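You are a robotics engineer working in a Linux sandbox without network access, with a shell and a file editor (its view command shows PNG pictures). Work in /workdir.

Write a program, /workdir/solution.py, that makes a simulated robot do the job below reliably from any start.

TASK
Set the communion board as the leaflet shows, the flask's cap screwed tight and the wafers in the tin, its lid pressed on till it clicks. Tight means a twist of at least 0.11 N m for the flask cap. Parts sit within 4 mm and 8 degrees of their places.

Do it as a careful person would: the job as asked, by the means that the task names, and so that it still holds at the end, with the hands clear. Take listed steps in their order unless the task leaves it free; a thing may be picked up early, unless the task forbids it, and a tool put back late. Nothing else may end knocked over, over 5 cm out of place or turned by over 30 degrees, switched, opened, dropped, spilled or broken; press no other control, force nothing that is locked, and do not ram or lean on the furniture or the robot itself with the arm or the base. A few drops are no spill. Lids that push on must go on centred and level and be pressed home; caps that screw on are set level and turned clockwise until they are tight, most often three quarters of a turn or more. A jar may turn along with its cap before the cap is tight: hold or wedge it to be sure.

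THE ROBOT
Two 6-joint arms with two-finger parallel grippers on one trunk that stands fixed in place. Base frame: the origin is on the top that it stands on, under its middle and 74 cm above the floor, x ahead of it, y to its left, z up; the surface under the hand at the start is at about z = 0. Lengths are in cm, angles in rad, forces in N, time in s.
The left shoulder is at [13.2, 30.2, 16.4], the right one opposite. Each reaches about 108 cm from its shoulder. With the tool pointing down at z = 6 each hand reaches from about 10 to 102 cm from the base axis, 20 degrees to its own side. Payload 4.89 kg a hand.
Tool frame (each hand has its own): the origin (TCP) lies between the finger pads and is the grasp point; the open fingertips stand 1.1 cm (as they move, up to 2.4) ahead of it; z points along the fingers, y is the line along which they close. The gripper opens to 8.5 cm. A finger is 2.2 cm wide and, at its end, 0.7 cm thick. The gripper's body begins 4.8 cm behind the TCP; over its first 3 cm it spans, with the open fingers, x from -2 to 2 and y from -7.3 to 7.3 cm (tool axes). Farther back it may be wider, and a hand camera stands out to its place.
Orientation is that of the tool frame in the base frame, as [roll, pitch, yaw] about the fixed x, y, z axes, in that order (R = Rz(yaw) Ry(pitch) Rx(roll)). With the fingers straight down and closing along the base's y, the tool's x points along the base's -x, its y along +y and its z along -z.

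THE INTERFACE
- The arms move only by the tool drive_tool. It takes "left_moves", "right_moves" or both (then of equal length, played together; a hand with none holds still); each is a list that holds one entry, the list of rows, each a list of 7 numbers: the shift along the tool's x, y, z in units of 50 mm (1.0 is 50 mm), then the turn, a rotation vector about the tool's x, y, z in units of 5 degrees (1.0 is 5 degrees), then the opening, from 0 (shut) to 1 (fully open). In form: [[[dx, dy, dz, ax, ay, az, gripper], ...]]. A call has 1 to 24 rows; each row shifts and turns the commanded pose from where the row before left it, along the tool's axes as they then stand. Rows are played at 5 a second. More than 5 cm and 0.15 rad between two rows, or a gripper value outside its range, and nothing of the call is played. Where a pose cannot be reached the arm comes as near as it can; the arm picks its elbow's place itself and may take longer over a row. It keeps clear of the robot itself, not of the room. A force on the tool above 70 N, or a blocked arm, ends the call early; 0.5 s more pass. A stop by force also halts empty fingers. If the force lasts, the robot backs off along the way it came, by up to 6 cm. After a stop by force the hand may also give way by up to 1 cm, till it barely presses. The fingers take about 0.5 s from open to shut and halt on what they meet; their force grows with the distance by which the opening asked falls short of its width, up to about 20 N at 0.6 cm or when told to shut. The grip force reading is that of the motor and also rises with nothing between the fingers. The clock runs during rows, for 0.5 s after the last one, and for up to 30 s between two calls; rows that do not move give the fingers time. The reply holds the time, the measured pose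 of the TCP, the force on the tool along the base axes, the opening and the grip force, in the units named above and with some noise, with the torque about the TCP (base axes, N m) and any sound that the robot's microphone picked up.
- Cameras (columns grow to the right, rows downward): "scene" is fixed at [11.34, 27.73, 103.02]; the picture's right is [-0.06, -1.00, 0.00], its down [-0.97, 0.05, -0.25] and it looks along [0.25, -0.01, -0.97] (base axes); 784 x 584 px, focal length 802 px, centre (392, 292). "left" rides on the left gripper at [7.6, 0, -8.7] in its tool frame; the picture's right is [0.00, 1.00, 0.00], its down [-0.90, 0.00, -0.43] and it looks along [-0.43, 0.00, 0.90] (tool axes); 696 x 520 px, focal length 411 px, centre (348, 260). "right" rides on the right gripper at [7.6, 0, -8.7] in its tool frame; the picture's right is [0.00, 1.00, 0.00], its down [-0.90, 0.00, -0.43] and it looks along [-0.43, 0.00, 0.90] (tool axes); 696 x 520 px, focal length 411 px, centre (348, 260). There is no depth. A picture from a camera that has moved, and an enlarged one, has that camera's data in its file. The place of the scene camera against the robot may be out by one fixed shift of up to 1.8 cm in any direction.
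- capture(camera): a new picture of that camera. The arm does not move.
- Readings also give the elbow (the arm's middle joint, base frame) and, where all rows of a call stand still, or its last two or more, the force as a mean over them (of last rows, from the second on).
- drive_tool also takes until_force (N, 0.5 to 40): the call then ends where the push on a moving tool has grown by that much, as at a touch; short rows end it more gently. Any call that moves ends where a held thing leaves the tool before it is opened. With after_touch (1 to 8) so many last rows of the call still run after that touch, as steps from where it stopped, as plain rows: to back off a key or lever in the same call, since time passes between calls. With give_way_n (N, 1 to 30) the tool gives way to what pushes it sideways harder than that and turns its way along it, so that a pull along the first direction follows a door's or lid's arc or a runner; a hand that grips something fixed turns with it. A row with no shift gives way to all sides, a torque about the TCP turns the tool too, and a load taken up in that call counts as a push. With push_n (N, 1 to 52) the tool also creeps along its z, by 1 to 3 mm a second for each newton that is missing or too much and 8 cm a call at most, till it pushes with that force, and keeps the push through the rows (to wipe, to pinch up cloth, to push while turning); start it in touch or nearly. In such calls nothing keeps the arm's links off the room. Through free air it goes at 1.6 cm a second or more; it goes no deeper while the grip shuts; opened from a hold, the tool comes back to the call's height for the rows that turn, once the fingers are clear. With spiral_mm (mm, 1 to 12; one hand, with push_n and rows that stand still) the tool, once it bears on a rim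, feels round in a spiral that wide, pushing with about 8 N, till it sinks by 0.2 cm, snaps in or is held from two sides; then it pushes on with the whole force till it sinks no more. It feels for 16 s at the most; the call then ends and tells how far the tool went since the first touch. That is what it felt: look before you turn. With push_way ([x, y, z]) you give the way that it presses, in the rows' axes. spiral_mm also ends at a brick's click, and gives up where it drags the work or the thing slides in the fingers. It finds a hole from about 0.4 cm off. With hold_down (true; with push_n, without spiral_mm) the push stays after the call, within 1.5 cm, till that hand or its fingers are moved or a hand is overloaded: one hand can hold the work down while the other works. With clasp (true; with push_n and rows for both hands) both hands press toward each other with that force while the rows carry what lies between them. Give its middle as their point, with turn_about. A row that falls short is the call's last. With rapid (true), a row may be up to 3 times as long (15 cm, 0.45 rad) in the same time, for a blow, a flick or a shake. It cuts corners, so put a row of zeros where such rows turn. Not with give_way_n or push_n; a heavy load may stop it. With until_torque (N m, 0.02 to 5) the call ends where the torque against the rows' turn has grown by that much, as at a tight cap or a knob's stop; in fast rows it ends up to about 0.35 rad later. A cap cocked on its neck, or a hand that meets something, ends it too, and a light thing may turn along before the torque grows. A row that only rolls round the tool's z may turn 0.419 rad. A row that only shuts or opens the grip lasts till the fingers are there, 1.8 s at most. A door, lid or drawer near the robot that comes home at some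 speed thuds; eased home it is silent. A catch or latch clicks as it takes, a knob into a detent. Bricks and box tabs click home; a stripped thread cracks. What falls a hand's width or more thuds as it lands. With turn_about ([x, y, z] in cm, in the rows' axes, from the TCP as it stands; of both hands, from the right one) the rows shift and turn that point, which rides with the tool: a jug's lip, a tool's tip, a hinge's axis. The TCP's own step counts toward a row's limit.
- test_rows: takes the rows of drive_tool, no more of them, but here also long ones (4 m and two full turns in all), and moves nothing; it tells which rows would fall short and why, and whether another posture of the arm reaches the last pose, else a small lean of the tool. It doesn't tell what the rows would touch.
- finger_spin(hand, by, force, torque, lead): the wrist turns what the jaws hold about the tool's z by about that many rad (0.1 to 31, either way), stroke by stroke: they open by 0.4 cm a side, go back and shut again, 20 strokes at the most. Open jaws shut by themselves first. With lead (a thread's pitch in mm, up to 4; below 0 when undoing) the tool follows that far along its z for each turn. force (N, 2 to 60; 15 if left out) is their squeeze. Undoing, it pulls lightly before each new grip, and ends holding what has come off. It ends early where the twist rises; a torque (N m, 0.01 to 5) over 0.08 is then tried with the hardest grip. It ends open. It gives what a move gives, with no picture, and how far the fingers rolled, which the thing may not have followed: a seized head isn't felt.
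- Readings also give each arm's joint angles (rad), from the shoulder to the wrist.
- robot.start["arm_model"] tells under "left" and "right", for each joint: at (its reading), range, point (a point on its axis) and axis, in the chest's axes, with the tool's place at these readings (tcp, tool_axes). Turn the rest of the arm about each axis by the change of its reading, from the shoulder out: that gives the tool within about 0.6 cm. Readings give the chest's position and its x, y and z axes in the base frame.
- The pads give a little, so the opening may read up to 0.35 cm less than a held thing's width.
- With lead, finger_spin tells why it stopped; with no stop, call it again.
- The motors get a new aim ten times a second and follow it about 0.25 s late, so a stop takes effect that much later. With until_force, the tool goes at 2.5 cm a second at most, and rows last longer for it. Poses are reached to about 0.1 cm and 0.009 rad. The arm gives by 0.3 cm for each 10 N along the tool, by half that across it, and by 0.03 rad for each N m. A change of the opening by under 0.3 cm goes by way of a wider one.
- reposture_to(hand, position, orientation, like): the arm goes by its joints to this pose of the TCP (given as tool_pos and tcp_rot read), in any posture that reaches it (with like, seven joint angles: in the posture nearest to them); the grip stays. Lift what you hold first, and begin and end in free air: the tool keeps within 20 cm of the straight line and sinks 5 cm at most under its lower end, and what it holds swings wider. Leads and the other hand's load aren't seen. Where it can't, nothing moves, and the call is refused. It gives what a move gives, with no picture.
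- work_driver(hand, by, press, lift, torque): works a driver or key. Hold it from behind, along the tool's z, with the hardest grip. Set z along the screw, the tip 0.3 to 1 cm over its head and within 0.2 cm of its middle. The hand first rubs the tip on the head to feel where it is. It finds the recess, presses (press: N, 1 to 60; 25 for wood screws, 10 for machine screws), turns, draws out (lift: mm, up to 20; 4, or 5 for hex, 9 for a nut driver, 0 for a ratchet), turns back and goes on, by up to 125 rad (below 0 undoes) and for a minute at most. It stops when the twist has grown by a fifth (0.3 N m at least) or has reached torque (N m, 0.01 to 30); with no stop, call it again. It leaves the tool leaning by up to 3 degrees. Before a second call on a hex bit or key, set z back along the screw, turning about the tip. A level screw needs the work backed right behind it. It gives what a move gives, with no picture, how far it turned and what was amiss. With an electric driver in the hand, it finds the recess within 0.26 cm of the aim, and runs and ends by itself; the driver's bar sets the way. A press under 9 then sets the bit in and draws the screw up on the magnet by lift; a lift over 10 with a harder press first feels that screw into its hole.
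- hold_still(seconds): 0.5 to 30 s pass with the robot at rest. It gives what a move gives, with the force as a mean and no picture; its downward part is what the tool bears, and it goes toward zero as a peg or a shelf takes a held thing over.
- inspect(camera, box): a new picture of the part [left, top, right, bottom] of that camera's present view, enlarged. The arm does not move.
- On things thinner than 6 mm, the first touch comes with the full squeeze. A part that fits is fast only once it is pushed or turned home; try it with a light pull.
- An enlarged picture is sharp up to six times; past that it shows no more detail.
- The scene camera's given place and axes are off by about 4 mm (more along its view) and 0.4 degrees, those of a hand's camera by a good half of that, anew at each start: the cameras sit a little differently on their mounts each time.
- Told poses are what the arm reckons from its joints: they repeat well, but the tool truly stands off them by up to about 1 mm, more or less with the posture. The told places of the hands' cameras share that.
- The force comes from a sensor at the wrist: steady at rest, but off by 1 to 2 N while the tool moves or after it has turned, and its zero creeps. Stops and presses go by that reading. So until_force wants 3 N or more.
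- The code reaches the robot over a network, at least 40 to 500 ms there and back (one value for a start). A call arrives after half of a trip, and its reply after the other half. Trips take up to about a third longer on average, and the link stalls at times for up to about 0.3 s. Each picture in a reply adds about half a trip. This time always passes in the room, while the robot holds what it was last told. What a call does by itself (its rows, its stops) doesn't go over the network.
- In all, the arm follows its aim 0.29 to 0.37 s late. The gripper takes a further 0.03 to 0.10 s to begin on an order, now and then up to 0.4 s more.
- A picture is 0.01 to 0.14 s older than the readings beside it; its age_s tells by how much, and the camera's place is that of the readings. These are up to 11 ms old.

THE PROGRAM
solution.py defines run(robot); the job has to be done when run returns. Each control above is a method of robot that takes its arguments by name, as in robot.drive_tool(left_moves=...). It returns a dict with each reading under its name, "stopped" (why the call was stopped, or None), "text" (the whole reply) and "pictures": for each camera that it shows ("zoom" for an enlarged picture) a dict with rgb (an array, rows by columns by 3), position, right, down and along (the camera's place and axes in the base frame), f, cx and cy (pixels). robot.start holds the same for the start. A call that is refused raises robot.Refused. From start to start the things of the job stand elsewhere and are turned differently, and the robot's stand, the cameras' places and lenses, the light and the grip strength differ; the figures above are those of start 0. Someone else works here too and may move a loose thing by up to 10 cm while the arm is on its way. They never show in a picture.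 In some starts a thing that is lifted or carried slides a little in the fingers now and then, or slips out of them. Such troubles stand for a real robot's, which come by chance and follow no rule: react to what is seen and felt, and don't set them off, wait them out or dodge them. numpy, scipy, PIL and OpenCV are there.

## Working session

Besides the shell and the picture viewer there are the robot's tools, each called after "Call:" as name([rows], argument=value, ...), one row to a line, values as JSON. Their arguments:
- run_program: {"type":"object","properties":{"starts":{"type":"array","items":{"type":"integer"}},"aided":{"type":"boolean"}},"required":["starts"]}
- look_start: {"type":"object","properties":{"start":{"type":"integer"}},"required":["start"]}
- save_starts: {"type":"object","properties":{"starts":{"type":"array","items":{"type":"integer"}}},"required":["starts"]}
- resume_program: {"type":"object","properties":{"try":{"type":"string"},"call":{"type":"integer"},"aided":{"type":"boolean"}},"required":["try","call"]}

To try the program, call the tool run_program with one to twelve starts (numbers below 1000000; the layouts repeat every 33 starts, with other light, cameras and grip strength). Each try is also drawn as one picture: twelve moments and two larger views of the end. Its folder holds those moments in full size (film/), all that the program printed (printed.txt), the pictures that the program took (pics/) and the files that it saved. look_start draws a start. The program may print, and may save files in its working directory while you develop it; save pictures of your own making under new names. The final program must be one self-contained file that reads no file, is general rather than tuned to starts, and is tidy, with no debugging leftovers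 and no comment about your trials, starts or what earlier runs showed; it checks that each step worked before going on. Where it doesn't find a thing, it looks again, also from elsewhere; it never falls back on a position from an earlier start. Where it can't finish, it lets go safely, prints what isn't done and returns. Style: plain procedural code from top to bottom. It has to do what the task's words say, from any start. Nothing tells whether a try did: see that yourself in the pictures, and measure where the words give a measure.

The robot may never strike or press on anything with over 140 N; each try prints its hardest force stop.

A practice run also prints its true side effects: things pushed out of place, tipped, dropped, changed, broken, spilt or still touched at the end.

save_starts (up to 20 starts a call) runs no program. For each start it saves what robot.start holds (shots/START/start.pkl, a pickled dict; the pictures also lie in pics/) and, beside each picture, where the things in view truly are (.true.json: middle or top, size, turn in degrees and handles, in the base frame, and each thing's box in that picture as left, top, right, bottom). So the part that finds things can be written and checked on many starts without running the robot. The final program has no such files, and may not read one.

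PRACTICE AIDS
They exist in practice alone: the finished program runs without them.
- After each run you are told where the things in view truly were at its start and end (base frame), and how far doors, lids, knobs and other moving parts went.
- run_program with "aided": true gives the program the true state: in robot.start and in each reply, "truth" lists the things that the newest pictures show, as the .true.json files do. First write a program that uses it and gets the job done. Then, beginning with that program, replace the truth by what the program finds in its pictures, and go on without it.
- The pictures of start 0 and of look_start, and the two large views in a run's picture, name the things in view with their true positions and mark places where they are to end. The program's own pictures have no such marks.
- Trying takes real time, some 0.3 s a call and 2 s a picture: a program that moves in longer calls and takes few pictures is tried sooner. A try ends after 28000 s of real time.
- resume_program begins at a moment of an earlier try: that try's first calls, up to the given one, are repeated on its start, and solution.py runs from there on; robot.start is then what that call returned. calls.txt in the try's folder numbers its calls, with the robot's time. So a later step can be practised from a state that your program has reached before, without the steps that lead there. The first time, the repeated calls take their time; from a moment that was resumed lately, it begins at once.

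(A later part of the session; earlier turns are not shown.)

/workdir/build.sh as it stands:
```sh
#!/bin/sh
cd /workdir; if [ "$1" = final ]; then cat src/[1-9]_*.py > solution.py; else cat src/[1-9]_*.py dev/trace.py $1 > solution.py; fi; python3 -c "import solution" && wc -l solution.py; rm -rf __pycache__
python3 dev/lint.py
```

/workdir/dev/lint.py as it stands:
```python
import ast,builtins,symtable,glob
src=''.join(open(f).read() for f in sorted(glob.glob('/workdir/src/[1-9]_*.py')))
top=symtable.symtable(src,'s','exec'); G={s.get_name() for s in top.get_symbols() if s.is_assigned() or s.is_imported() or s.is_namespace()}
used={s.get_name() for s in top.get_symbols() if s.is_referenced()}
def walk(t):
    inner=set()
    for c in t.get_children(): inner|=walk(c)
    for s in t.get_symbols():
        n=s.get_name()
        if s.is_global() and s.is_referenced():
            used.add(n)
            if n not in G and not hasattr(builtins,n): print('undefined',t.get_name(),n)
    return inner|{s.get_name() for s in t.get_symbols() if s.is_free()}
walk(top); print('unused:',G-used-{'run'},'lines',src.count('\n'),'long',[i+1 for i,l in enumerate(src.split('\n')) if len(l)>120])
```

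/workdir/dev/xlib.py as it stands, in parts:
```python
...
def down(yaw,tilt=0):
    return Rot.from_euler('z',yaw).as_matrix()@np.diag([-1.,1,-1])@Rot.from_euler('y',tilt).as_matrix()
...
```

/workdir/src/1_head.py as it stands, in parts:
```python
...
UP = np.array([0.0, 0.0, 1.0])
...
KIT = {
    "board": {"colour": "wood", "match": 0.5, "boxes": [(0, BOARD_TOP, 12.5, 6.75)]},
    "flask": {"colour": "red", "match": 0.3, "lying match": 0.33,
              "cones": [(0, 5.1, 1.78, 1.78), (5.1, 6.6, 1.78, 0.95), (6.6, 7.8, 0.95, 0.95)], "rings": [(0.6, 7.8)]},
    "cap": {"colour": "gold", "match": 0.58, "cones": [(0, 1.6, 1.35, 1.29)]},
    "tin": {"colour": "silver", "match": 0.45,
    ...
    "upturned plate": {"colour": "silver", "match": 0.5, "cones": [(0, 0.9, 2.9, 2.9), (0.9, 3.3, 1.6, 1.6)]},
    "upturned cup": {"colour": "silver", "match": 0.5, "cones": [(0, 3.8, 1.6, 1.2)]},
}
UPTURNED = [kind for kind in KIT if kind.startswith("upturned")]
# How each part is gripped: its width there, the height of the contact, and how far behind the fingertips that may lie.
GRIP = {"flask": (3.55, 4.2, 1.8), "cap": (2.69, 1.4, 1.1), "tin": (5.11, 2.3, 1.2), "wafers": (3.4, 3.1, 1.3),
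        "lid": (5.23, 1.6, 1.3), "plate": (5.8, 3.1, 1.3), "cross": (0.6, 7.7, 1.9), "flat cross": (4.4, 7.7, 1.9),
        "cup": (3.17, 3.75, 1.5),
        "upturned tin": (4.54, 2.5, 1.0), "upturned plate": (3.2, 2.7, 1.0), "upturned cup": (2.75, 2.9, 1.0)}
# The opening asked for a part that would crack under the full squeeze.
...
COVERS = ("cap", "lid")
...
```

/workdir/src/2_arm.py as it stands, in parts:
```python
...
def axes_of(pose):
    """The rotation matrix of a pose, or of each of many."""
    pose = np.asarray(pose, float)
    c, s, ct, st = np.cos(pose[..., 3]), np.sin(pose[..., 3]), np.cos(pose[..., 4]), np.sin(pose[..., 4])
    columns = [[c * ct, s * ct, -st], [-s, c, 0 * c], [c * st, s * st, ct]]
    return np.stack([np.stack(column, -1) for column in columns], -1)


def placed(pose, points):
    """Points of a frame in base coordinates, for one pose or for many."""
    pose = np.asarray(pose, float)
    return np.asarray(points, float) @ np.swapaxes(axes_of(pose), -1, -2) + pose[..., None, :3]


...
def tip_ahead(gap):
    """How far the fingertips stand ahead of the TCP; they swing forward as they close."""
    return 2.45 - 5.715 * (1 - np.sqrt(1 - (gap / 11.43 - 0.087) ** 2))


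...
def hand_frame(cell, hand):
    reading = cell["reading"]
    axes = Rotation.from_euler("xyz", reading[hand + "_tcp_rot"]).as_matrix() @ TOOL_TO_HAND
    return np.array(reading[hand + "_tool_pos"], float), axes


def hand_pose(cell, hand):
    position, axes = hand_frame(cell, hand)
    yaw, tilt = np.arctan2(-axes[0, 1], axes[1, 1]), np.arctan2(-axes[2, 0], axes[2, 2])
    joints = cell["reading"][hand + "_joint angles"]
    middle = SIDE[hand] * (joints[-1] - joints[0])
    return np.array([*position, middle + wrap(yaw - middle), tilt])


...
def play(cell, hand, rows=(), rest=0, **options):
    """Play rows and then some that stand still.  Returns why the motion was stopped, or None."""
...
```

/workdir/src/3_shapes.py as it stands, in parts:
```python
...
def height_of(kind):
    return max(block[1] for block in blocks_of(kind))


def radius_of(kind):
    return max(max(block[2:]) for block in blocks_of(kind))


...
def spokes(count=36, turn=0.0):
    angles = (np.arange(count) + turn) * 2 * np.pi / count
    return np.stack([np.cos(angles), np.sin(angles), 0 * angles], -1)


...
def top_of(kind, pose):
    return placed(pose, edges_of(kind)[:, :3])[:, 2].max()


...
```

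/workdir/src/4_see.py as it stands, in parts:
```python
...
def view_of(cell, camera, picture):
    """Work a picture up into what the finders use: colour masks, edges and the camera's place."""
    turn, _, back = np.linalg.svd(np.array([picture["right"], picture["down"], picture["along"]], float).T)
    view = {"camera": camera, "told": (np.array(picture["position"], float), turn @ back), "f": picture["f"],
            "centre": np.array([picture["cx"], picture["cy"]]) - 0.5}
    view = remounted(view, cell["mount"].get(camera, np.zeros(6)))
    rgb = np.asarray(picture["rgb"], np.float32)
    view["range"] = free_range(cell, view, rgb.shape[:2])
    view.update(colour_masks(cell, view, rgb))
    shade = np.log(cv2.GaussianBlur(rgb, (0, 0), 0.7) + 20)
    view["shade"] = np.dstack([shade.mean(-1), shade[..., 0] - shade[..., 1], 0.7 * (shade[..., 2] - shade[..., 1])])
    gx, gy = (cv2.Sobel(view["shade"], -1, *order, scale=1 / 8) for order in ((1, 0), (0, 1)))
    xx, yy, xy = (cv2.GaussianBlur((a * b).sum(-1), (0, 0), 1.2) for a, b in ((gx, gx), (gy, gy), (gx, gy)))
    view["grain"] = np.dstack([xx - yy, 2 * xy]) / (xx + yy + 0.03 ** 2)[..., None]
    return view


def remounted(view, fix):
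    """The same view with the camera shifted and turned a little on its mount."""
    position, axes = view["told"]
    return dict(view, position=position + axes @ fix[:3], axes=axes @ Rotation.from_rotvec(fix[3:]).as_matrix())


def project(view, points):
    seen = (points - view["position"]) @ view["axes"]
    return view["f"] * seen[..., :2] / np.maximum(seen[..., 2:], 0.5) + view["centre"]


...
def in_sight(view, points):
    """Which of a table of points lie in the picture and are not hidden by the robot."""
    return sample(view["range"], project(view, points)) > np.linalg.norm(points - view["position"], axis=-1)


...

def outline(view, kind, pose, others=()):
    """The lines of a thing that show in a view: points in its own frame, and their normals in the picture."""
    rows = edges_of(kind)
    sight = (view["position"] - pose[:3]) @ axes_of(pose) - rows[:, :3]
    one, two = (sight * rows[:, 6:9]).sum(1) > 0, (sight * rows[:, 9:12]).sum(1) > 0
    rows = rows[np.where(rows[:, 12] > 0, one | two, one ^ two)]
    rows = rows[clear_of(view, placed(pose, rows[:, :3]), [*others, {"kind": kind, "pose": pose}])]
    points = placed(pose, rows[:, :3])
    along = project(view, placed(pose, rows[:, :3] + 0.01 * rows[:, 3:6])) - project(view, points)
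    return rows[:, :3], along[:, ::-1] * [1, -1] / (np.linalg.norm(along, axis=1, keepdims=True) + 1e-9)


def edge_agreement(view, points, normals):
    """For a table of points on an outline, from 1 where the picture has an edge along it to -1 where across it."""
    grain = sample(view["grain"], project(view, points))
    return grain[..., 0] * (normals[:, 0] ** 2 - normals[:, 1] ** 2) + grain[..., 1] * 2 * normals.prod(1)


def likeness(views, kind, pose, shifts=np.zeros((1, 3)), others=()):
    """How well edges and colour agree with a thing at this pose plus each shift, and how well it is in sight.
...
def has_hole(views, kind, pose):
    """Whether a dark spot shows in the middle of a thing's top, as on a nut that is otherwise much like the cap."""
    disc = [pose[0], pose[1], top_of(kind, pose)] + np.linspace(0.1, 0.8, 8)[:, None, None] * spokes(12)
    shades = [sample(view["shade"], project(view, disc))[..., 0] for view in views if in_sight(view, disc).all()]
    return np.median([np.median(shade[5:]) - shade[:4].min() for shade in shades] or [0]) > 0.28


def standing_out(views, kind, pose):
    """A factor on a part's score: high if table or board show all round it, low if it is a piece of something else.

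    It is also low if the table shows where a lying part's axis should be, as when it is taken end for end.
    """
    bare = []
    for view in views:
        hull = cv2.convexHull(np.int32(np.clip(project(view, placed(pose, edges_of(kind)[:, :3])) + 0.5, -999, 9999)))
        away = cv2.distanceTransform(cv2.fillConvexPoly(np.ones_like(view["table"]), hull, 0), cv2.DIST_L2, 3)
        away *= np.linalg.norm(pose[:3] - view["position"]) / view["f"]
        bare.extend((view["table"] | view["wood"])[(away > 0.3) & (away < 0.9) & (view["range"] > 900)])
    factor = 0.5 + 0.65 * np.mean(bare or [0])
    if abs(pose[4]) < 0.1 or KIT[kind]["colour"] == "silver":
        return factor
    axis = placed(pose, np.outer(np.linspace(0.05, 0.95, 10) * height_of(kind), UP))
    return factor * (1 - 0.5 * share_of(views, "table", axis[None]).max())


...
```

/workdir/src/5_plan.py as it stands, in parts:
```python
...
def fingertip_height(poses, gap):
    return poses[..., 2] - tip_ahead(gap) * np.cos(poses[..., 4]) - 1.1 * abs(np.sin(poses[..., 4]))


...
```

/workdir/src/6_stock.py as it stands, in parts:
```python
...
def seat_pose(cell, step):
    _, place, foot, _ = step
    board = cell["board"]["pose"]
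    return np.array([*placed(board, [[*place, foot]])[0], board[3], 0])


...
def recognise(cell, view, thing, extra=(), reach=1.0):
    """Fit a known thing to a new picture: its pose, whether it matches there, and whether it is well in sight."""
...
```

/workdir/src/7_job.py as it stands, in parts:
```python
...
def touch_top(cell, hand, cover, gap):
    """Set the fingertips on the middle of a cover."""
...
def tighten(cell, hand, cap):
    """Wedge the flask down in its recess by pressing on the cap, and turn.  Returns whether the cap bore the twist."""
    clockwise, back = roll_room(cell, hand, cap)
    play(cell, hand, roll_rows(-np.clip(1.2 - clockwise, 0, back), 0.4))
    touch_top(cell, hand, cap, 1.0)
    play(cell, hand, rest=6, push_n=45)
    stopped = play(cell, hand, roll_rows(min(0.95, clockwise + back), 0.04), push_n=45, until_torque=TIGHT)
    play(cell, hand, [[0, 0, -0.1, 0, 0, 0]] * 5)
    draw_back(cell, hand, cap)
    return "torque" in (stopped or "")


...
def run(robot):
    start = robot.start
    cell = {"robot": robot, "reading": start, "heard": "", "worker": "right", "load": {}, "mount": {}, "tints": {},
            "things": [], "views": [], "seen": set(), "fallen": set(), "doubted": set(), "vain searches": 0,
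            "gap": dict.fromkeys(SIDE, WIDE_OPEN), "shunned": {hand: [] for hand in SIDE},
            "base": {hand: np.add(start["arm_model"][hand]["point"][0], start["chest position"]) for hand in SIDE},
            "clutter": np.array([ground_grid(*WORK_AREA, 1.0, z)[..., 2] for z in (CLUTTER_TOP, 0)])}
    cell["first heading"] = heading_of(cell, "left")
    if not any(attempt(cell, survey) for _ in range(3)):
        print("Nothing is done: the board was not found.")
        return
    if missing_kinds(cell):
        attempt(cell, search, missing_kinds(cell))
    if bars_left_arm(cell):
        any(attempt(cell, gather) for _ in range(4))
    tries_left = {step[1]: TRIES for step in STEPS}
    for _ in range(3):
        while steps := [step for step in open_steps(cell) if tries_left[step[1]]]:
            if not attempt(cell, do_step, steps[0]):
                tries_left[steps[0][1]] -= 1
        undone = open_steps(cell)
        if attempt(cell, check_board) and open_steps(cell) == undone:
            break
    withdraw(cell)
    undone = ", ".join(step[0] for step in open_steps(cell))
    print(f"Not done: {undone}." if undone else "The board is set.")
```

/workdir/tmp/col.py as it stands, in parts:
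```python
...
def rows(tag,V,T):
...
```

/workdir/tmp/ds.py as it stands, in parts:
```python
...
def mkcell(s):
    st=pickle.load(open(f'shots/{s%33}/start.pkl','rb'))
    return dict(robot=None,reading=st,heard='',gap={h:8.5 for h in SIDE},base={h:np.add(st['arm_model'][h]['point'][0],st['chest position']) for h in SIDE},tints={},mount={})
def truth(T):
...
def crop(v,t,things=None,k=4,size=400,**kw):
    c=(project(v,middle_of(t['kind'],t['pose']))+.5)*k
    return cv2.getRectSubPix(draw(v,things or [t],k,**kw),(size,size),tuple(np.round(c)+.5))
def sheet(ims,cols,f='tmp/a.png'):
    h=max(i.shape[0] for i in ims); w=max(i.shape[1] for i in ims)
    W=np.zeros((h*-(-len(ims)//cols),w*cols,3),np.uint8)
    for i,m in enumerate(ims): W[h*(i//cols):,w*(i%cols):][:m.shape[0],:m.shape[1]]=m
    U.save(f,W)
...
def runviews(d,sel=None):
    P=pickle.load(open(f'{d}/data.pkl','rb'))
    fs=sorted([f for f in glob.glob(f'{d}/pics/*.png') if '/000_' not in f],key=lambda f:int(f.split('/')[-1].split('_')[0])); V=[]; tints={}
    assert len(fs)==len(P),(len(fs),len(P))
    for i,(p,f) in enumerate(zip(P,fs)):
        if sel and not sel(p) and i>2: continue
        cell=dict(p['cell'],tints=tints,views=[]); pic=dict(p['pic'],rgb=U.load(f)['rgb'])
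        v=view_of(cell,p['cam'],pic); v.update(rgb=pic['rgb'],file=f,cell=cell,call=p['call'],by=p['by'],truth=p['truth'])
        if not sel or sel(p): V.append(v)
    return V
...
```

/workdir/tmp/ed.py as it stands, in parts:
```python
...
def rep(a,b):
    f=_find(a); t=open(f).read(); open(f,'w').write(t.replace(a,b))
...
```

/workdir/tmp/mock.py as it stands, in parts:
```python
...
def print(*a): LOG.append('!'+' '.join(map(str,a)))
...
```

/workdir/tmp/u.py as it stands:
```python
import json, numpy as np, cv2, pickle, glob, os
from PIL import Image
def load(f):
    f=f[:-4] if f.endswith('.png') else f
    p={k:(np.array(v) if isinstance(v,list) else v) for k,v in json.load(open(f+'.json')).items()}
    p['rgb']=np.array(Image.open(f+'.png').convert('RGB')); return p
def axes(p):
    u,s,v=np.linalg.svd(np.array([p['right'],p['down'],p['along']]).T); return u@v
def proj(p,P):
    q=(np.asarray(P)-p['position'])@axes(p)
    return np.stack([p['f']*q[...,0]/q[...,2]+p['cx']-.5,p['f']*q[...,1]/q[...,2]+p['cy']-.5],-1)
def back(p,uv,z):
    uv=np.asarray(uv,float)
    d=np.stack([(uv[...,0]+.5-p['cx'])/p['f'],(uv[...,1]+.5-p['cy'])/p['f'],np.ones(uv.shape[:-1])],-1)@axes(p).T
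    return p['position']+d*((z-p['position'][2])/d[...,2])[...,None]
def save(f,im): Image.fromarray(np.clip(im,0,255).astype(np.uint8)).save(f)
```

```bash
cd /workdir && cat tmp/ed.py; cat tmp/mock.py | head -90; python3 -c "
import pickle
s=pickle.load(open('shots/0/start.pkl','rb'))
print({k:{a:b for a,b in v.items() if a!='rgb'} for k,v in s['pictures'].items()})"
```

```text
import re,glob
def _find(s):
    r=[f for f in glob.glob('src/[1-9]_*.py')+['dev/trace.py'] if s in open(f).read()]
    assert len(r)==1,(s,r); assert open(r[0]).read().count(s)==1,(s,'many'); return r[0]
def rep(a,b):
    f=_find(a); t=open(f).read(); open(f,'w').write(t.replace(a,b))
def fn(name,new):
    f=_find('\ndef %s('%name); t=open(f).read(); i=t.index('\ndef %s('%name)+1
    m=re.search(r'\n\n\n',t[i:]); j=i+m.start() if m else len(t.rstrip('\n'))
    new=new.strip('\n'); open(f,'w').write(t[:i]+new+t[j:] if new else t[:i-3]+t[j:])
# planner-only mock: perfect arm, no vision
exec(open('tmp/ds.py').read())
import copy
class Ref(Exception): pass
class Mock:
    Refused=Ref
    def __init__(s,cell): s.c=cell; s.r=dict(cell['reading']); s.minself=9; s.low=9
    def test_rows(s,**k): return {'text':''}
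    def drive_tool(s,**k):
        h='left' if 'left_moves' in k else 'right'; r=dict(s.r); p=np.array(r[h+'_tool_pos'],float); R=Rotation.from_euler('xyz',r[h+'_tcp_rot']).as_matrix()
        for row in k[h+'_moves'][0]:
            if np.linalg.norm(row[:3])>1.001 or (np.linalg.norm(row[3:6])>1.72 and np.abs(row[:5]).max()>0): raise Ref('long row')
            p=p+R@np.array(row[:3])*5; R=R@Rotation.from_rotvec(np.array(row[3:6])*5,degrees=True).as_matrix(); r['time_s']+=.2
        A=R@TOOL_TO_HAND; pose=np.array([*p,np.arctan2(-A[0,1],A[1,1]),np.arctan2(-A[2,0],A[2,2])]); a=posture(s.c,h,pose[None])
        r[h+'_tool_pos']=p; r[h+'_tcp_rot']=Rotation.from_matrix(R).as_euler('xyz'); r[h+'_joint angles']=[-SIDE[h]*a['heading'][0],0,0,0,0,0,SIDE[h]*a['roll'][0]]
        r[h+'_finger_gap']=max(row[6]*8.5,s.width if row[6]==0 or abs(row[6]*8.5-3.1)<1e-6 else 0); r['stopped']=None; r['text']=''; r['time_s']+=.7; s.r=r; return r
_close=close_on
def close_on(cell,hand,kind,*a): cell['robot'].width=GRIP[kind][0]; _close(cell,hand,kind,*a)
def look(cell,hand): return None
def check_surroundings(*a): pass
def check_hold(*a): pass
def recognise(cell,view,thing,extra=()): return thing['pose'],True,True
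def calibrate(cell,hand):
    for roll,z in ((2.1,16),(0,14),(-2.1,16)): look_with(cell,hand,cell['board']['pose'],z,roll)
    cell['mount'][hand]=np.zeros(6)
def screw_tight(cell,hand,cap): cap['pose'][2]=7.4; LOG.append('roll%.1f'%sum(roll_room(cell,hand,cap)))
def press_home(*a): pass
def search(cell,kinds): cell.pop('last place',None); raise Setback('search')
_ps=plan_step
def plan_step(cell,step):
    t,p=_ps(cell,step); LOG.append('%s:%s%.0f%s%s'%(t['kind'][:3],p['hand'][0],p['cost'],'' if p['goal']['step'] else 'A','' if p['hand']=='left' or p['park'][3]>2.8 else '@%.1f'%p['park'][3])); return t,p
def print(*a): LOG.append('!'+' '.join(map(str,a)))
import builtins; say=builtins.print
def state(d):
    P=pickle.load(open(d+'/data.pkl','rb')); c=next((p for p in P if p['by']=='pick_up'),P[-1])['cell']; c['mount'].pop('left',0)
    c['reading']=P[0]['cell']['reading']; c.update(views=[],seen={t['kind'] for t in c['things']},doubted=set(),shunned={h:[] for h in SIDE},worker='right'); c['first heading']=heading_of(c,'left'); fixcell(c)
    return c
def sim(c,steps=STEPS):
    global LOG; LOG=[]; c['robot']=Mock(c); chart_clutter(c); tries={s[1]:4 for s in STEPS}; bars_left_arm(c) and attempt(c,gather)
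    while st:=[s for s in open_steps(c) if tries[s[1]] and s in steps]:
        if not attempt(c,do_step,st[0]): tries[st[0][1]]-=1
    return [s[0] for s in open_steps(c) if s in steps]
def latest(): 
    D={}
    for d in sorted(glob.glob('runs/*_start*')):
        if int(d[5:8])>=16 and glob.glob(d+'/log.txt') and 'hold G' in open(d+'/log.txt').read(): D[int(d.split('start')[1])%33]=d
    return dict(sorted(D.items()))
if __name__=='__main__':
    for s,d in latest().items():
        if sys.argv[1:] and str(s) not in sys.argv[1:]: continue
        c=state(d); t=time.time(); u=sim(c); attempt(c,check_board); withdraw(c); say(s,u,'%.0fs'%(time.time()-t),*LOG)
{'scene': {'position': array([ 11.34,  27.73, 103.02]), 'right': array([-0.0565, -0.9984,  0.    ]), 'down': array([-0.9668,  0.0547, -0.2497]), 'along': array([ 0.2493, -0.0141, -0.9683]), 'f': 802.3, 'cx': 392.0, 'cy': 292.0, 'age_s': 0.086}, 'right': {'position': array([39.88,  2.64, 40.2 ]), 'right': array([-3.0e-04,  1.0e+00, -1.1e-03]), 'down': array([9.027e-01, 7.000e-04, 4.302e-01]), 'along': array([ 4.302e-01, -8.000e-04, -9.027e-01]), 'f': 411.4, 'cx': 348.0, 'cy': 260.0, 'age_s': 0.032}, 'left': {'position': array([35.21, 48.9 , 38.31]), 'right': array([-2.7e-03,  1.0e+00,  6.0e-04]), 'down': array([0.9025, 0.0021, 0.4306]), 'along': array([ 0.4306,  0.0018, -0.9025]), 'f': 411.4, 'cx': 348.0, 'cy': 260.0, 'age_s': 0.029}}
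```

```bash
cd /workdir && cat > tmp/e1.py <<'E'
exec(open('tmp/ed.py').read())
rep('''    """Work a picture up into what the finders use: colour masks, edges and the camera's place."""
    turn, _, back = np.linalg.svd(np.array([picture["right"], picture["down"], picture["along"]], float).T)
    view = {"camera": camera, "told": (np.array(picture["position"], float), turn @ back), "f": picture["f"],
''','''    """Work a picture up into what the finders use: colour masks, edges and the camera's place.

    That place is reckoned from the TCP, so that its error turns with the hand and can be calibrated out.
    """
    turn, _, back = np.linalg.svd(np.array([picture["right"], picture["down"], picture["along"]], float).T)
    tcp, axes = hand_frame(cell, camera)[0], turn @ back
    perch = cell["perch"].setdefault(camera, (picture["position"] - tcp) @ axes)
    view = {"camera": camera, "told": (tcp + axes @ perch, axes), "f": picture["f"],
''')
rep('''"load": {}, "mount": {}, "tints": {},
            "things": [], "views": [], "seen": set(), "fallen": set(), "doubted": set(), "vain searches": 0,
''','''"load": {}, "vain searches": 0,
            "perch": {}, "mount": {}, "tints": {}, "things": [], "views": [],
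            "seen": set(), "fallen": set(), "doubted": set(),
''')
E
python3 tmp/e1.py && sed -i "s/V=\[\]; tints={}/V=[]; tints={}; perch={}/; s/cell=dict(p\['cell'\],tints=tints,views=\[\])/cell=dict(p['cell'],tints=tints,views=[]); cell.setdefault('perch',{})/; s/tints={},mount={})/tints={},mount={},perch={})/" tmp/ds.py && ./build.sh && grep -n "^def " src/5_plan.py | tr '\n' ' ' && sed -n '/^def is_lying/,$p' src/5_plan.py
```

```text
1897 solution.py
unused: set() lines 1837 long []
5:def carve(cell, view): 13:def chart_clutter(cell): 33:def clutter_gap(cell, balls): 40:def thing_gaps(things, balls): 51:def is_lying(thing): 55:def others_than(cell, thing): 59:def part_balls(kind): 65:def moving_balls(cell, hand, poses, gap): 72:def swing_range(cell, hand): 89:def within_reach(cell, hand, poses, limits): 96:def crossing(base, start, end, bulge, hump): 111:def routes(cell, hand, start, goal): 131:def route_risk(cell, hand, poses, aloft, gap): 147:def find_route(cell, hand, goal): 169:def travel(cell, hand, goal, route=None): 181:def parking_places(cell, hand): 191:def crowding(cell, hand, poses, gap, things): 205:def choose(cell, hand, stations, limit=np.inf): 227:def go_to(cell, hand, goal, park): 238:def go_to_best(cell, hand, poses, costs=0.0, lift=0.0): 252:def turns_of(kind, pose): 259:def hold_for(kind, lean, ends, shift=0.0, sunk=0.0): 275:def fingertip_height(poses, gap): 279:def landing_poses(kind, hold, goal): 286:def release_gap(kind): 290:def landing_station(cell, hand, kind, poses, goal): 298:def look_lift(kind, pose, hand_poses): 303:def bars_left_arm(cell): 308:def plan_trip(cell, thing, goal, limit=np.inf): def is_lying(thing):
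    return abs(thing["pose"][4]) > 0.5


def others_than(cell, thing):
    return [other for other in cell["things"] if other is not thing]


def part_balls(kind):
    points = edges_of(kind)[:, :3]
    points = points[::len(points) // 60 | 1]
    return np.column_stack([points, np.zeros(len(points))])


def moving_balls(cell, hand, poses, gap):
    """The hand and the arm's outer links, these with an allowance for their housings."""
    arm = posture(cell, hand, poses)
    links = [(arm["upper"][:, 4:], 2.5), (arm["fore"], 3.5), (arm["wrist"], 1.3)]
    return np.concatenate([carried(poses, hand_balls(gap)), *[balls + [0, 0, 0, more] for balls, more in links]], 1)


def swing_range(cell, hand):
    """The headings between which an arm can swing without the low end of its upper arm sweeping over something.

    A tall part that has not been seen yet may stand behind the left arm, or anywhere before any part has been.
    """
    now, ends, limits = heading_of(cell, hand), (-3.0, 3.0), []
    if hand == "left" and {"cross", "flask"} - cell["seen"]:
        ends = (-3.0 if cell["seen"] else now, max(now, cell["first heading"]))
    for end in ends:
        headings = np.linspace(now, end, 60)
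        arm = posture(cell, hand, np.array([park_pose(cell, hand, heading) for heading in headings]))
        gaps = thing_gaps(cell["things"], np.concatenate([arm["shoulder"], arm["upper"][:, :1] + [0, 0, 0, 3.8]], 1))
        clear = (gaps > np.minimum(0.5, gaps[:, :1] - 0.01)).all(0)
        limits.append(headings[np.cumprod(clear).sum() - 1])
    return limits


def within_reach(cell, hand, poses, limits):
    arm = posture(cell, hand, poses)
    return arm["ok"] & (limits[0] - 0.02 < arm["heading"]) & (arm["heading"] < limits[1] + 0.02)


# ---------------------------------------------------------------- getting about

def crossing(base, start, end, bulge, hump):
    """Poses from start to end: straight if the bulge is None, else round the arm's base and bulging to one side."""
    fine, swell = np.linspace(start, end, 200), np.sin(np.linspace(0, np.pi, 200))
    fine[:, 2] += hump * swell
    if bulge is not None:
        one, two = complex(*(start[:2] - base[:2])), complex(*(end[:2] - base[:2]))
        arc = np.linspace(abs(one), abs(two), 200) * np.exp(1j * np.linspace(np.angle(one), np.angle(two), 200))
        arc += 1j * bulge * swell * np.exp(1j * np.angle(two - one))
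        fine[:, :2] = base[:2] + np.column_stack([arc.real, arc.imag])
    change = np.diff(fine, axis=0)
    rows = np.maximum(np.linalg.norm(change[:, :3], axis=1) / 3.5, np.linalg.norm(change[:, 3:], axis=1) / 0.11)
    marks = np.linspace(0, rows.sum(), int(rows.sum()) + 2)[1:-1]
    return [*fine[1:][np.searchsorted(rows.cumsum(), marks)], end]


def routes(cell, hand, start, goal):
    """Ways from start to goal as (length, rise, crossing, descent), the shorter first.

    A hand that carries something keeps low, an empty one goes high.
    """
    levels = [{z, z + 2.5, z + 5, *[level for level in (12, CRUISE, 24, 34, 48) if level > min(z, 30)]}
              for z in (start[2], goal[2])]
    span, shapes = np.linalg.norm(goal[:2] - start[:2]), []
    for first, last, bulge, hump in product(*levels, (None, 0, -8, 8, -17, 17), (0, 6)):
        length = abs(first - start[2]) + np.hypot(span, last - first) + abs(last - goal[2]) + hump + abs(bulge or 0)
        if hand in cell["load"]:
            length += first - start[2] + last - goal[2] + hump
        else:
            length += 3 * (max(CRUISE - first, 0) + max(CRUISE - last, 0))
        shapes.append((length, raised(start, first - start[2]), raised(goal, last - goal[2]), bulge, hump))
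    for length, first, last, bulge, hump in sorted(shapes, key=lambda shape: shape[0]):
        yield (length, steps_to(start, first, 3), crossing(cell["base"][hand], first, last, bulge, hump),
               steps_to(last, goal, 3))


def route_risk(cell, hand, poses, aloft, gap):
    """What it costs, as a length, to pass things and clutter as closely as these poses do; infinite if too close."""
    balls, load = moving_balls(cell, hand, poses, gap), cell["load"].get(hand)
    if load:
        part = carried(part_at(poses, load["hold"]), part_balls(load["kind"]))
        part[aloft, :, 2] -= SAG * height_of(load["kind"])
        balls = np.concatenate([balls, part], 1)
    known = np.minimum(thing_gaps(cell["things"], balls).min(0), (balls[..., 2] - balls[..., 3]).min(1))
    unknown = clutter_gap(cell, balls)
    for risk, margin, doubt in ((0, 2.0, 2.0), (25, 1.3, 1.0), (60, 0.6, 0.3), (150, 0.6, -2.0)):
        if (known[aloft].min() > margin and known.min() > min(known[0], known[-1], 0.6) - 0.3
                and unknown[aloft].min() > doubt and unknown.min() > min(unknown[0], unknown[-1], doubt) - 0.5):
            return risk
    return np.inf


def find_route(cell, hand, goal):
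    """Poses that lead to the goal with room to spare, or None."""
    start, goal, other = hand_pose(cell, hand), unwound(cell, hand, goal)[0], hand_pose(cell, OTHER[hand])
    gap, limits = max(finger_gap(cell, hand), cell["gap"][hand]), swing_range(cell, hand)
    start_room, goal_room = self_clearance(cell, hand, np.array([start, goal]), gap, other)
    needed, best, least = min(SELF_MARGIN - 1, start_room - 0.2), None, np.inf
    for length, rise, over, descent in routes(cell, hand, start, goal):
        if length >= least or goal_room < max(SELF_MARGIN - 0.5, needed):
            break
        poses = np.array([start, *rise, *over, *descent])
        if not within_reach(cell, hand, poses[2:], limits).all():
            continue
        cost = length + route_risk(cell, hand, poses, slice(len(rise), -len(descent)), gap)
        if cost < least and (room := self_clearance(cell, hand, poses[2:], gap, other).min()) > needed:
            cost += 30 * max(min(SELF_MARGIN + 0.3, start_room, goal_room) - room, 0)
            if cost < least and robot_agrees(cell, hand, poses[1:]):
                best, least = [*rise, rise[-1], *over, over[-1], *descent], cost
            elif cost < least:
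                needed = min(room, needed + 0.4) + 0.1
    return best


def travel(cell, hand, goal, route=None):
    """Take the hand to a pose, gently if it carries something.  A pose that it fails to get to is shunned."""
    route = route or find_route(cell, hand, goal)
    if route and hand in cell["load"]:
        route = [pose for pair in zip([hand_pose(cell, hand), *route], route) for pose in steps_to(*pair, 2.0)]
    if route is None or play(cell, hand, rows_through(cell, hand, route), rest=1):
        if hand in cell["load"] and not is_holding(cell, hand):
            raise Setback(f"the {cell['load'][hand]['kind']} slipped out of the fingers")
        cell["shunned"][hand].append(goal)
        raise Setback(f"the {hand} hand {'was stopped on its' if route else 'has no clear'} way to {goal[:3].round()}")


def parking_places(cell, hand):
    """Where an idle arm may wait, each place with its cost, cheapest first.  It stays put while the other carries."""
    if cell["load"]:
        return [(0.0, hand_pose(cell, hand))]
    now, limits = heading_of(cell, hand), swing_range(cell, hand)
    parks = [(price, np.clip(heading, *limits)) for heading, price in PARKS[hand]]
    parks = sorted((price + 0.5 * (abs(heading - now) > 0.1), heading) for price, heading in parks)
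    return [(price, park_pose(cell, hand, heading)) for price, heading in parks]


def crowding(cell, hand, poses, gap, things):
    """For each pose, a cost that grows as the arm nears things or its limits; infinite beyond them."""
    balls, arm, limits = moving_balls(cell, hand, poses, gap), posture(cell, hand, poses), swing_range(cell, hand)
    gaps, unknown = thing_gaps(things, balls), clutter_gap(cell, balls)
    cost = 4 * np.exp(-np.maximum(gaps, 0) / 0.5).sum(0) + 3 * np.exp(-unknown / 1.2)
    cost += 3 * (abs(arm["roll"]) > 2.75) + 4 * (abs(arm["heading"][:, None] - limits).min(1) < 0.04)
    cost += 0.12 * abs(arm["roll"] - posture(cell, hand, hand_pose(cell, hand)[None])["roll"])
    for pose in cell["shunned"][hand]:
        alike = np.abs(axes_of(poses) - axes_of(pose)).max(axis=(1, 2)) < 0.4
        cost += 6 * alike * (np.linalg.norm(poses[:, :2] - pose[:2], axis=1) < 3)
    usable = within_reach(cell, hand, poses, limits) & (gaps.min(0) > 0.1) & (unknown > -2)
    return np.where(usable & ((balls[..., 2] - 1.2 * balls[..., 3]).min(1) > 0.1), cost, np.inf)


def choose(cell, hand, stations, limit=np.inf):
    """Take one pose at each station, and a waiting place for the other arm that leaves room for them all.

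    A station is (poses, their costs, finger gap, how far above them the hand must also get).
    Returns (cost, waiting place, the index of the pose at each station), or None if nothing is cheaper than the limit.
    """
    best = None
    for price, park in parking_places(cell, OTHER[hand]):
        if price + sum(station[1].min() for station in stations) >= limit:
            break
        chosen = []
        for poses, costs, gap, lift in stations:
            order = np.argsort(costs)[:np.isfinite(costs).sum()]
            room = np.minimum(*(self_clearance(cell, hand, raised(poses[order], up), gap, park) for up in (0, lift)))
            totals = np.where(room > SELF_MARGIN, costs[order] + 3 * np.exp(SELF_MARGIN - room), np.inf)
            chosen.append(order[totals.argmin()])
            price += totals.min()
        if price < limit:
            best, limit = (price, park, chosen), price
    return best


def go_to(cell, hand, goal, park):
    """Send the other arm to its waiting place, making way for it if need be, and this hand to its goal."""
    other = OTHER[hand]
    if np.linalg.norm(hand_pose(cell, other)[:3] - park[:3]) > 2:
        if not find_route(cell, other, park):
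            travel(cell, hand, parking_places(cell, hand)[0][1])
        travel(cell, other, park)
    cell["worker"] = hand
    travel(cell, hand, goal)


def go_to_best(cell, hand, poses, costs=0.0, lift=0.0):
    """Bring the hand above the best of these poses, and return that pose's index."""
    gap = max(finger_gap(cell, hand), cell["gap"][hand])
    costs = costs + crowding(cell, hand, raised(poses, lift), gap, cell["things"])
    choice = choose(cell, hand, [(poses, costs, gap, lift)])
    if choice is None:
        raise Setback(f"the {hand} hand cannot get to {np.round(poses[:, :3].mean(0))}")
    _, park, (index,) = choice
    go_to(cell, hand, raised(poses[index], lift), park)
    return index


# ---------------------------------------------------------------- choosing grips

def turns_of(kind, pose):
    """All the poses that leave a part standing or lying just as it is in this one, keeping the tilt."""
    if abs(np.sin(pose[4])) > 0.01:
        return pose[None]
    return pose + np.outer(np.arange(0, 2 * np.pi, np.pi / 12 if is_round(kind) else np.pi), [0, 0, 0, 1, 0])


def hold_for(kind, lean, ends, shift=0.0, sunk=0.0):
    """The part's pose in the hand, leaning this much, gripped as deeply as both ends of its trip allow; or None.

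    Each end is (the part's tilt there, how far above its lowest point the fingertips must stay).
    To get into tighter places, the part may be held with a shift toward a corner of the pads, or lower on its body.
    """
    width, height, bite = GRIP[kind]
    height, bite = height - sunk, min(bite, 0.8) if shift else bite
    for tilt, clear in ends:
        above, slant = resting(kind, 0, 0, tilt=tilt)[2] + height * np.cos(tilt) - clear, np.sin(tilt - lean)
        bite = min(bite, (above - 1.1 * abs(slant) + shift * slant) / max(np.cos(tilt - lean), 0.1))
    if bite < (0.45 if is_round(kind) else 0.0):
        return None
    return np.array([shift - height * np.sin(lean), 0, bite - tip_ahead(width) - height * np.cos(lean), 0, lean])


def fingertip_height(poses, gap):
    return poses[..., 2] - tip_ahead(gap) * np.cos(poses[..., 4]) - 1.1 * abs(np.sin(poses[..., 4]))


def landing_poses(kind, hold, goal):
    """The hand's poses for each of the goal's: the part is down, or all but down with the fingertips at the rim."""
    poses = hand_for(goal["poses"], hold)
    poses[:, 2] += np.maximum(goal["ledge"] + 0.2 - fingertip_height(poses, GRIP[kind][0]), 0)
    return poses


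def release_gap(kind):
    return (2 * radius_of(kind) if kind in UPTURNED else GRIP[kind][0]) + RELEASE_ROOM


def landing_station(cell, hand, kind, poses, goal):
    """Landing poses cost their crowding, and a little for having the camera on the side away from the board."""
    gap, camera = release_gap(kind), placed(poses, [[-7.6, 0, 8.7]])[:, 0, :2]
    outside = np.linalg.norm(camera - cell["board"]["pose"][:2], axis=1)
    costs = crowding(cell, hand, poses, gap, cell["things"]) + goal["costs"] + 0.04 * (outside - outside.min())
    return poses, costs, gap, goal["lift"] + 4


def look_lift(kind, pose, hand_poses):
    """How far above its gripping pose the hand stops for a last look."""
    return top_of(kind, pose) + 2.2 - fingertip_height(hand_poses, GRIP[kind][0]).min()


def bars_left_arm(cell):
    """Whether the flask's place is so near the left shoulder that this arm cannot swing past once it is set."""
    return np.linalg.norm(seat_pose(cell, STEPS[0])[:2] - cell["base"]["left"][:2]) < 23


def plan_trip(cell, thing, goal, limit=np.inf):
    """The cheapest way to grip a part and land it at the goal, or None."""
    kind, pose, best = thing["kind"], thing["pose"], None
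    width, landing = GRIP[kind][0], goal["poses"][0, 4]
    hands = ["right"] if goal["step"] and bars_left_arm(cell) else [cell["worker"], OTHER[cell["worker"]]]
    stances = [turns_of(kind, pose)]
    if len(stances[0]) == 1:
        stances.append((pose * [1, 1, 1, 1, -1] + [0, 0, 0, np.pi, 0])[None])
    clear = max(0.3, goal["ledge"] - goal["poses"][0, 2] + 0.2 - LONGEST_FALL)
    grips = [(shift, 0) for shift in (0, 0.55, -0.55) + (0.85, -0.85, 1.1, -1.1) * (not goal["step"])]
    if landing > 1 and kind in ("flask", "wafers", "cup"):
        grips.append((0, 2.2))
    for (shift, sunk), notch, hand, stance in product(grips, (0, 1, -1, 2, -2, 3, -3, 4, 5, 6), hands, stances):
        lean = wrap(stance[0, 4] - notch * np.pi / 12)
        tilts = wrap(np.array([stance[0, 4], landing]) - lean)
        price = (np.where(tilts > 0, 2, -3) * tilts).sum() + 5 * bool(goal["step"]) * tilts[1] ** 2 + 15 * shift ** 2
        price += 1.5 * (hand != cell["worker"]) + (hand not in cell["mount"])
        hold = hold_for(kind, lean, [(stance[0, 4], 1.1 if kind in UPTURNED else 0.3), (landing, clear)], shift, sunk)
        if price >= limit or hold is None or not goal["tilts"][0] <= tilts[1] <= goal["tilts"][1]:
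            continue
        picks, puts = hand_for(stance, hold), landing_poses(kind, hold, goal)
        picks[:, 4], puts[:, 4] = tilts
        stations = [(picks, crowding(cell, hand, picks, width + GRIP_ROOM, others_than(cell, thing)),
                     width + GRIP_ROOM, look_lift(kind, pose, picks))]
        if not choose(cell, hand, stations, limit - price):
            continue
        if choice := choose(cell, hand, [*stations, landing_station(cell, hand, kind, puts, goal)], limit - price):
            limit = price + choice[0]
            best = {"cost": limit, "hand": hand, "park": choice[1], "pick": picks[choice[2][0]],
                    "hold": hold, "goal": goal}
    return best
```

```bash
cd /workdir && cat dev/h1.py; for d in runs/04[1235]_start*; do grep -B3 "push_n': 45}" $d/log.txt | grep "until_force': 4}" | head -1 | sed "s/.*4} \[[^,]*,[^,]*, \([0-9.]*\)\].*/\1/" | tr '\n' ' '; grep -B2 "push_n': 25}" $d/log.txt | grep "until_force': 4}" | head -1 | sed "s/.*4} \[[^,]*,[^,]*, \([0-9.]*\)\].*/\1;/" | tr '\n' ' '; done; python3 -c "
exec(open('tmp/ds.py').read()); print(9+tip_ahead(1),5.1+tip_ahead(2.5))"
```

```text
def _flip(cell,kind):
    th=min(loose_parts(cell,kind),key=lambda t:abs(t['pose'][1]-25))
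    plan=plan_aside(cell,th,LYING[kind]) or plan_aside(cell,th,-LYING[kind]); pick_up(cell,th,plan); set_aside(cell,plan['hand'],plan['goal'])
    th=cell['things'][-1]; lose(cell,th,True); find_lost(cell); th=cell['things'][-1]
    m=middle_of(kind,th['pose']); th.update(kind='upturned '+kind,pose=resting('upturned '+kind,*m[:2],0,th['pose'][3]+np.pi,np.pi-th['pose'][4]))
    KIT['upturned '+kind]['match']=.3
    plan=plan_aside(cell,th,0.0); _log('flip',plan and plan['pick']); pick_up(cell,th,plan); set_aside(cell,plan['hand'],plan['goal'])
    KIT['upturned '+kind]['match']=.5
    lose(cell,cell['things'][-1],True)
_hf=hold_for
def hold_for(kind,lean,ends,*a):
    if kind in UPTURNED and abs(ends[0][0])>1: ends=[(ends[0][0],.3),ends[1]]
    return _hf(kind,lean,ends,*a)
def _run(robot):
    P=_pk.load(open('/workdir/runs/043_start2040/data.pkl','rb'))
    cell=[p for p in P if p['call']==295][0]['cell']
    cell.update(robot=robot,reading={**cell['reading'],**robot.start},views=[],tints={},clutter=cell['clutter'].astype(float)); chart_clutter(cell)
    attempt(cell,check_board)
    any(attempt(cell,do_step,STEPS[5]) for _ in range(3))
    attempt(cell,_flip,'cup')
    attempt(cell,find_lost)
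    keep=[t for t in loose_parts(cell,'cup') if t['kind']=='cup']
    for t in keep: t['step']=('cup',(99,99),0,0)
    globals()['set_board']=lambda c,p:c['board'].update(pose=p*[1,1,1,1,0])
    any(attempt(cell,do_step,STEPS[7]) for _ in range(3))
11.47 7.54; 11.38 7.46; 11.42 7.45; 11.48 7.53; 11.44 7.51; 11.42 7.52; 11.41 7.48; 11.43 7.49; 11.43 7.44; 11.41 7.48; 11.42 7.51; 11.41 7.49; 11.39 7.49; 11.51 7.56; 11.48 7.54; 11.45 7.51; 11.48 7.55; 11.46 7.51; 11.65 7.5; 11.44 7.51; 11.41 7.47; 11.44 7.51; 11.45 7.51; 11.47 7.54; 11.46 7.48; 11.41 7.48; 11.43 7.47; 11.46 7.53; 11.34 7.5; 11.42 7.5; 11.36 7.46; 11.53 7.61; 11.42 7.49; 11.61 7.5; 11.44 7.5; 11.46 7.55; 11.49 7.54; 12.67 7.51; 11.47 7.44; 11.44 7.51; 11.45 7.5; 11.39 7.47; 11.39 7.47; 11.42 7.5; 11.44 7.48; 11.46 7.53; 11.38 7.47; 11.42 7.5; 11.449999316533205 7.500202969706823
```

```bash
cd /workdir && grep -c perch src/*.py | tr '\n' ' ' && cat > tmp/e2.py <<'E'
exec(open('tmp/ed.py').read())
rep('''    "upturned cup": {"colour": "silver", "match": 0.5, "cones": [(0, 3.8, 1.6, 1.2)]},
}
UPTURNED = [kind for kind in KIT if kind.startswith("upturned")]
''','''    "upturned cup": {"colour": "silver", "match": 0.5, "cones": [(0, 3.8, 1.6, 1.2)]},
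    "upturned cap": {"colour": "gold", "match": 0.5, "cones": [(0, 1.6, 1.29, 1.35)]},
    "upturned lid": {"colour": "gold", "match": 0.5, "cones": [(0, 1.8, 2.54, 2.62)]},
}
UPTURNED = [kind for kind in KIT if kind.startswith("upturned")]
# Parts that widen below the place where they are gripped.
FLARED = ("upturned tin", "upturned plate", "upturned cup")
''')
rep('''        "cup": (3.17, 3.75, 1.5),
''','''        "cup": (3.17, 3.75, 1.5), "upturned cap": (2.69, 1.4, 1.1), "upturned lid": (5.23, 1.6, 1.3),
''')
rep('''2 * radius_of(kind) if kind in UPTURNED else''','''2 * radius_of(kind) if kind in FLARED else''')
rep('''1.1 if kind in UPTURNED else 0.3''','''1.1 if kind in FLARED else 0.3''')
rep('''    touch_top(cell, hand, cap, 1.0)
    play(cell, hand, rest=6, push_n=45)
''','''    touch_top(cell, hand, cap, 1.0)
    proud = fingertip_height(hand_pose(cell, hand), 1.0) - top_of("cap", seat_pose(cell, cap["step"]))
    play(cell, hand, rest=6, push_n=45)
''')
rep('''    return "torque" in (stopped or "")''','''    return proud < 0.35 and "torque" in (stopped or "")''')
rep('''    """Wedge the flask down in its recess by pressing on the cap, and turn.  Returns whether the cap bore the twist."""''',
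'''    """Wedge the flask in its recess by pressing on the cap, and turn.  True if the cap is down and bore the twist."""''')
rep('''def standing_out(views, kind, pose):''','''def hollowness(views, kind, pose):
    """How clearly a cover shows the edge of a floor inside its rim, as it does when it is upside down."""
    top, scores = height_of(kind), []
    for wall, floor in product((0.22, 0.3, 0.38), (0.15, 0.3, 0.45)):
        inside, agreement = radius_of(kind) - wall, []
        ring = pose[:3] + inside * spokes() + floor * UP
        for view in views:
            sight = view["position"] - ring
            mouth = ring + sight / sight[:, 2:] * (top - floor) - pose[:3]
            shown = in_sight(view, ring[None])[0] & (np.hypot(*mouth.T[:2]) < inside - 0.15)
            agreement.extend(edge_agreement(view, ring[None], normals_in(view, ring, spokes(turn=9)))[0, shown])
        scores.append(sum(agreement) / (len(agreement) + 3))
    return max(scores)


def standing_out(views, kind, pose):''')
rep('''    points = placed(pose, rows[:, :3])
    along = project(view, placed(pose, rows[:, :3] + 0.01 * rows[:, 3:6])) - project(view, points)
    return rows[:, :3], along[:, ::-1] * [1, -1] / (np.linalg.norm(along, axis=1, keepdims=True) + 1e-9)
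''','''    return rows[:, :3], normals_in(view, placed(pose, rows[:, :3]), rows[:, 3:6] @ axes_of(pose).T)
''')
rep('''def outline(view, kind, pose, others=()):''','''def normals_in(view, points, directions):
    """The normals, in the picture, of lines that run through these points in these directions."""
    along = project(view, points + 0.01 * directions) - project(view, points)
    return along[:, ::-1] * [1, -1] / (np.linalg.norm(along, axis=1, keepdims=True) + 1e-9)


def outline(view, kind, pose, others=()):''')
E
python3 tmp/e2.py && ./build.sh && cat > tmp/c5.py <<'E'
exec(open('tmp/ds.py').read())
np.set_printoptions(precision=2)
V=runviews('runs/045_start2048',lambda p:177<=p['call']<=194 or 280<p['call']<600 and not p['cell']['load'])
for v in V:
    xy=(31.28,21.2,2.4) if v['call']<200 else (16,14,0)
    t=dict(kind='cap',pose=np.array([*xy,0,0.])); c=dict(v['cell'],things=[])
    pose,m,w=recognise(c,v,t); t['kind']='upturned cap'; pose2,_,_=recognise(c,v,t)
    print(v['call'],'%.2f %.2f'%(likeness([v],'cap',pose)[0][0],likeness([v],'upturned cap',pose2)[0][0]),'hollow %.2f'%hollowness([v],'cap',pose),has_hole([v],'cap',pose),'dist %.0f'%np.linalg.norm(v['position']-pose[:3]))
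R={}
for d in sorted(glob.glob('runs/04[35]_start*')):
    if '2048' in d: continue
    V=runviews(d,lambda p:p['call']<40)
    P=pickle.load(open(d+'/data.pkl','rb')); c=next(p for p in P if p['by']=='pick_up')['cell']
    V=[remounted(v,c['mount']['right']) for v in V if v['camera']=='right']
    for t in c['things']:
        if t['kind'] in COVERS:
            R.setdefault(t['kind'],[]).append([hollowness(V,t['kind'],t['pose']),max(hollowness([v],t['kind'],t['pose']) for v in V)])
for k,r in R.items(): print(k); print(np.sort(np.array(r).T))
E
timeout 550 python3 tmp/c5.py
```

```text
src/1_head.py:0 src/2_arm.py:0 src/3_shapes.py:0 src/4_see.py:2 src/5_plan.py:0 src/6_stock.py:0 src/7_job.py:1 1921 solution.py
unused: {'hollowness'} lines 1861 long []
177 0.86 0.87 hollow 0.55 False dist 28
181 0.88 0.88 hollow 0.74 False dist 27
185 0.84 0.85 hollow 0.38 False dist 29
188 0.86 0.87 hollow 0.57 False dist 28
191 0.86 0.86 hollow 0.65 False dist 31
194 0.81 0.86 hollow 0.31 False dist 17
285 0.48 0.47 hollow 0.00 False dist 30
288 0.78 0.83 hollow 0.29 False dist 17
384 0.52 0.47 hollow 0.07 False dist 30
387 0.76 0.83 hollow 0.38 False dist 17
481 0.42 0.32 hollow 0.00 False dist 30
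484 0.80 0.84 hollow 0.42 False dist 17
577 0.52 0.46 hollow 0.00 False dist 30
580 0.81 0.86 hollow 0.26 False dist 17
lid
[[-0.07 -0.03 -0.02 -0.02 -0.01 -0.   -0.    0.    0.    0.03  0.05  0.05  0.06  0.07  0.08  0.09  0.09  0.09  0.1   0.1   0.11  0.17  0.17]
 [ 0.02  0.07  0.08  0.09  0.12  0.18  0.19  0.22  0.22  0.22  0.22  0.23  0.25  0.29  0.31  0.36  0.38  0.38  0.4   0.43  0.44  0.44  0.45]]
cap
[[-0.21 -0.18 -0.15 -0.13 -0.04 -0.03 -0.02 -0.02 -0.01  0.    0.    0.    0.01  0.01  0.03  0.03  0.03  0.04  0.04  0.06  0.07  0.1   0.13]
 [ 0.    0.2   0.2   0.23  0.24  0.26  0.27  0.29  0.3   0.31  0.31  0.33  0.34  0.34  0.34  0.35  0.38  0.42  0.43  0.45  0.48  0.51  0.59]]
```

```bash
cd /workdir && cat > tmp/c6.py <<'E'
exec(open('tmp/ds.py').read())
np.set_printoptions(precision=2)
V=runviews('runs/045_start2048',lambda p:p['call'] in (177,181,185,188,191,194,288,387,484,580))
PS=[];ims=[]
for v in V:
    xy=(31.28,21.2,2.4) if v['call']<200 else (16,14,0)
    t=dict(kind='upturned cap',pose=np.array([*xy,0,0.])); t['pose']=recognise(dict(v['cell'],things=[]),v,t)[0]; PS.append(t['pose'])
    ims.append(crop(v,t,k=3,size=260,mask=False))
def sc(r,z,vis=True):
    a=[]
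    for v,pose in zip(V,PS):
        ring=pose[:3]+r*spokes()+z*UP; s=v['position']-ring; m=ring+s/s[:,2:]*(1.6-z)-pose[:3]
        a.extend(edge_agreement(v,ring[None],normals_in(v,ring,spokes(turn=9)))[0,(np.hypot(*m.T[:2])<r-.15)|(not vis)])
    return np.mean(a)
for r in (.85,.9,.95,1,1.05,1.1): print(r,np.array([sc(r,z) for z in np.arange(.1,.9,.1)]),'rim %.2f'%sc(r,1.6,False))
sheet(ims,5)
E
python3 tmp/c6.py
```

```text
0.85 [0.39 0.4  0.4  0.41 0.45 0.48 0.45 0.38] rim 0.50
0.9 [0.39 0.39 0.41 0.45 0.48 0.45 0.38 0.3 ] rim 0.63
0.95 [0.39 0.41 0.45 0.48 0.47 0.4  0.31 0.27] rim 0.75
1 [0.41 0.45 0.48 0.47 0.41 0.34 0.28 0.28] rim 0.83
1.05 [0.45 0.48 0.47 0.41 0.35 0.32 0.31 0.33] rim 0.85
1.1 [0.47 0.46 0.41 0.36 0.34 0.36 0.37 0.4 ] rim 0.83
```

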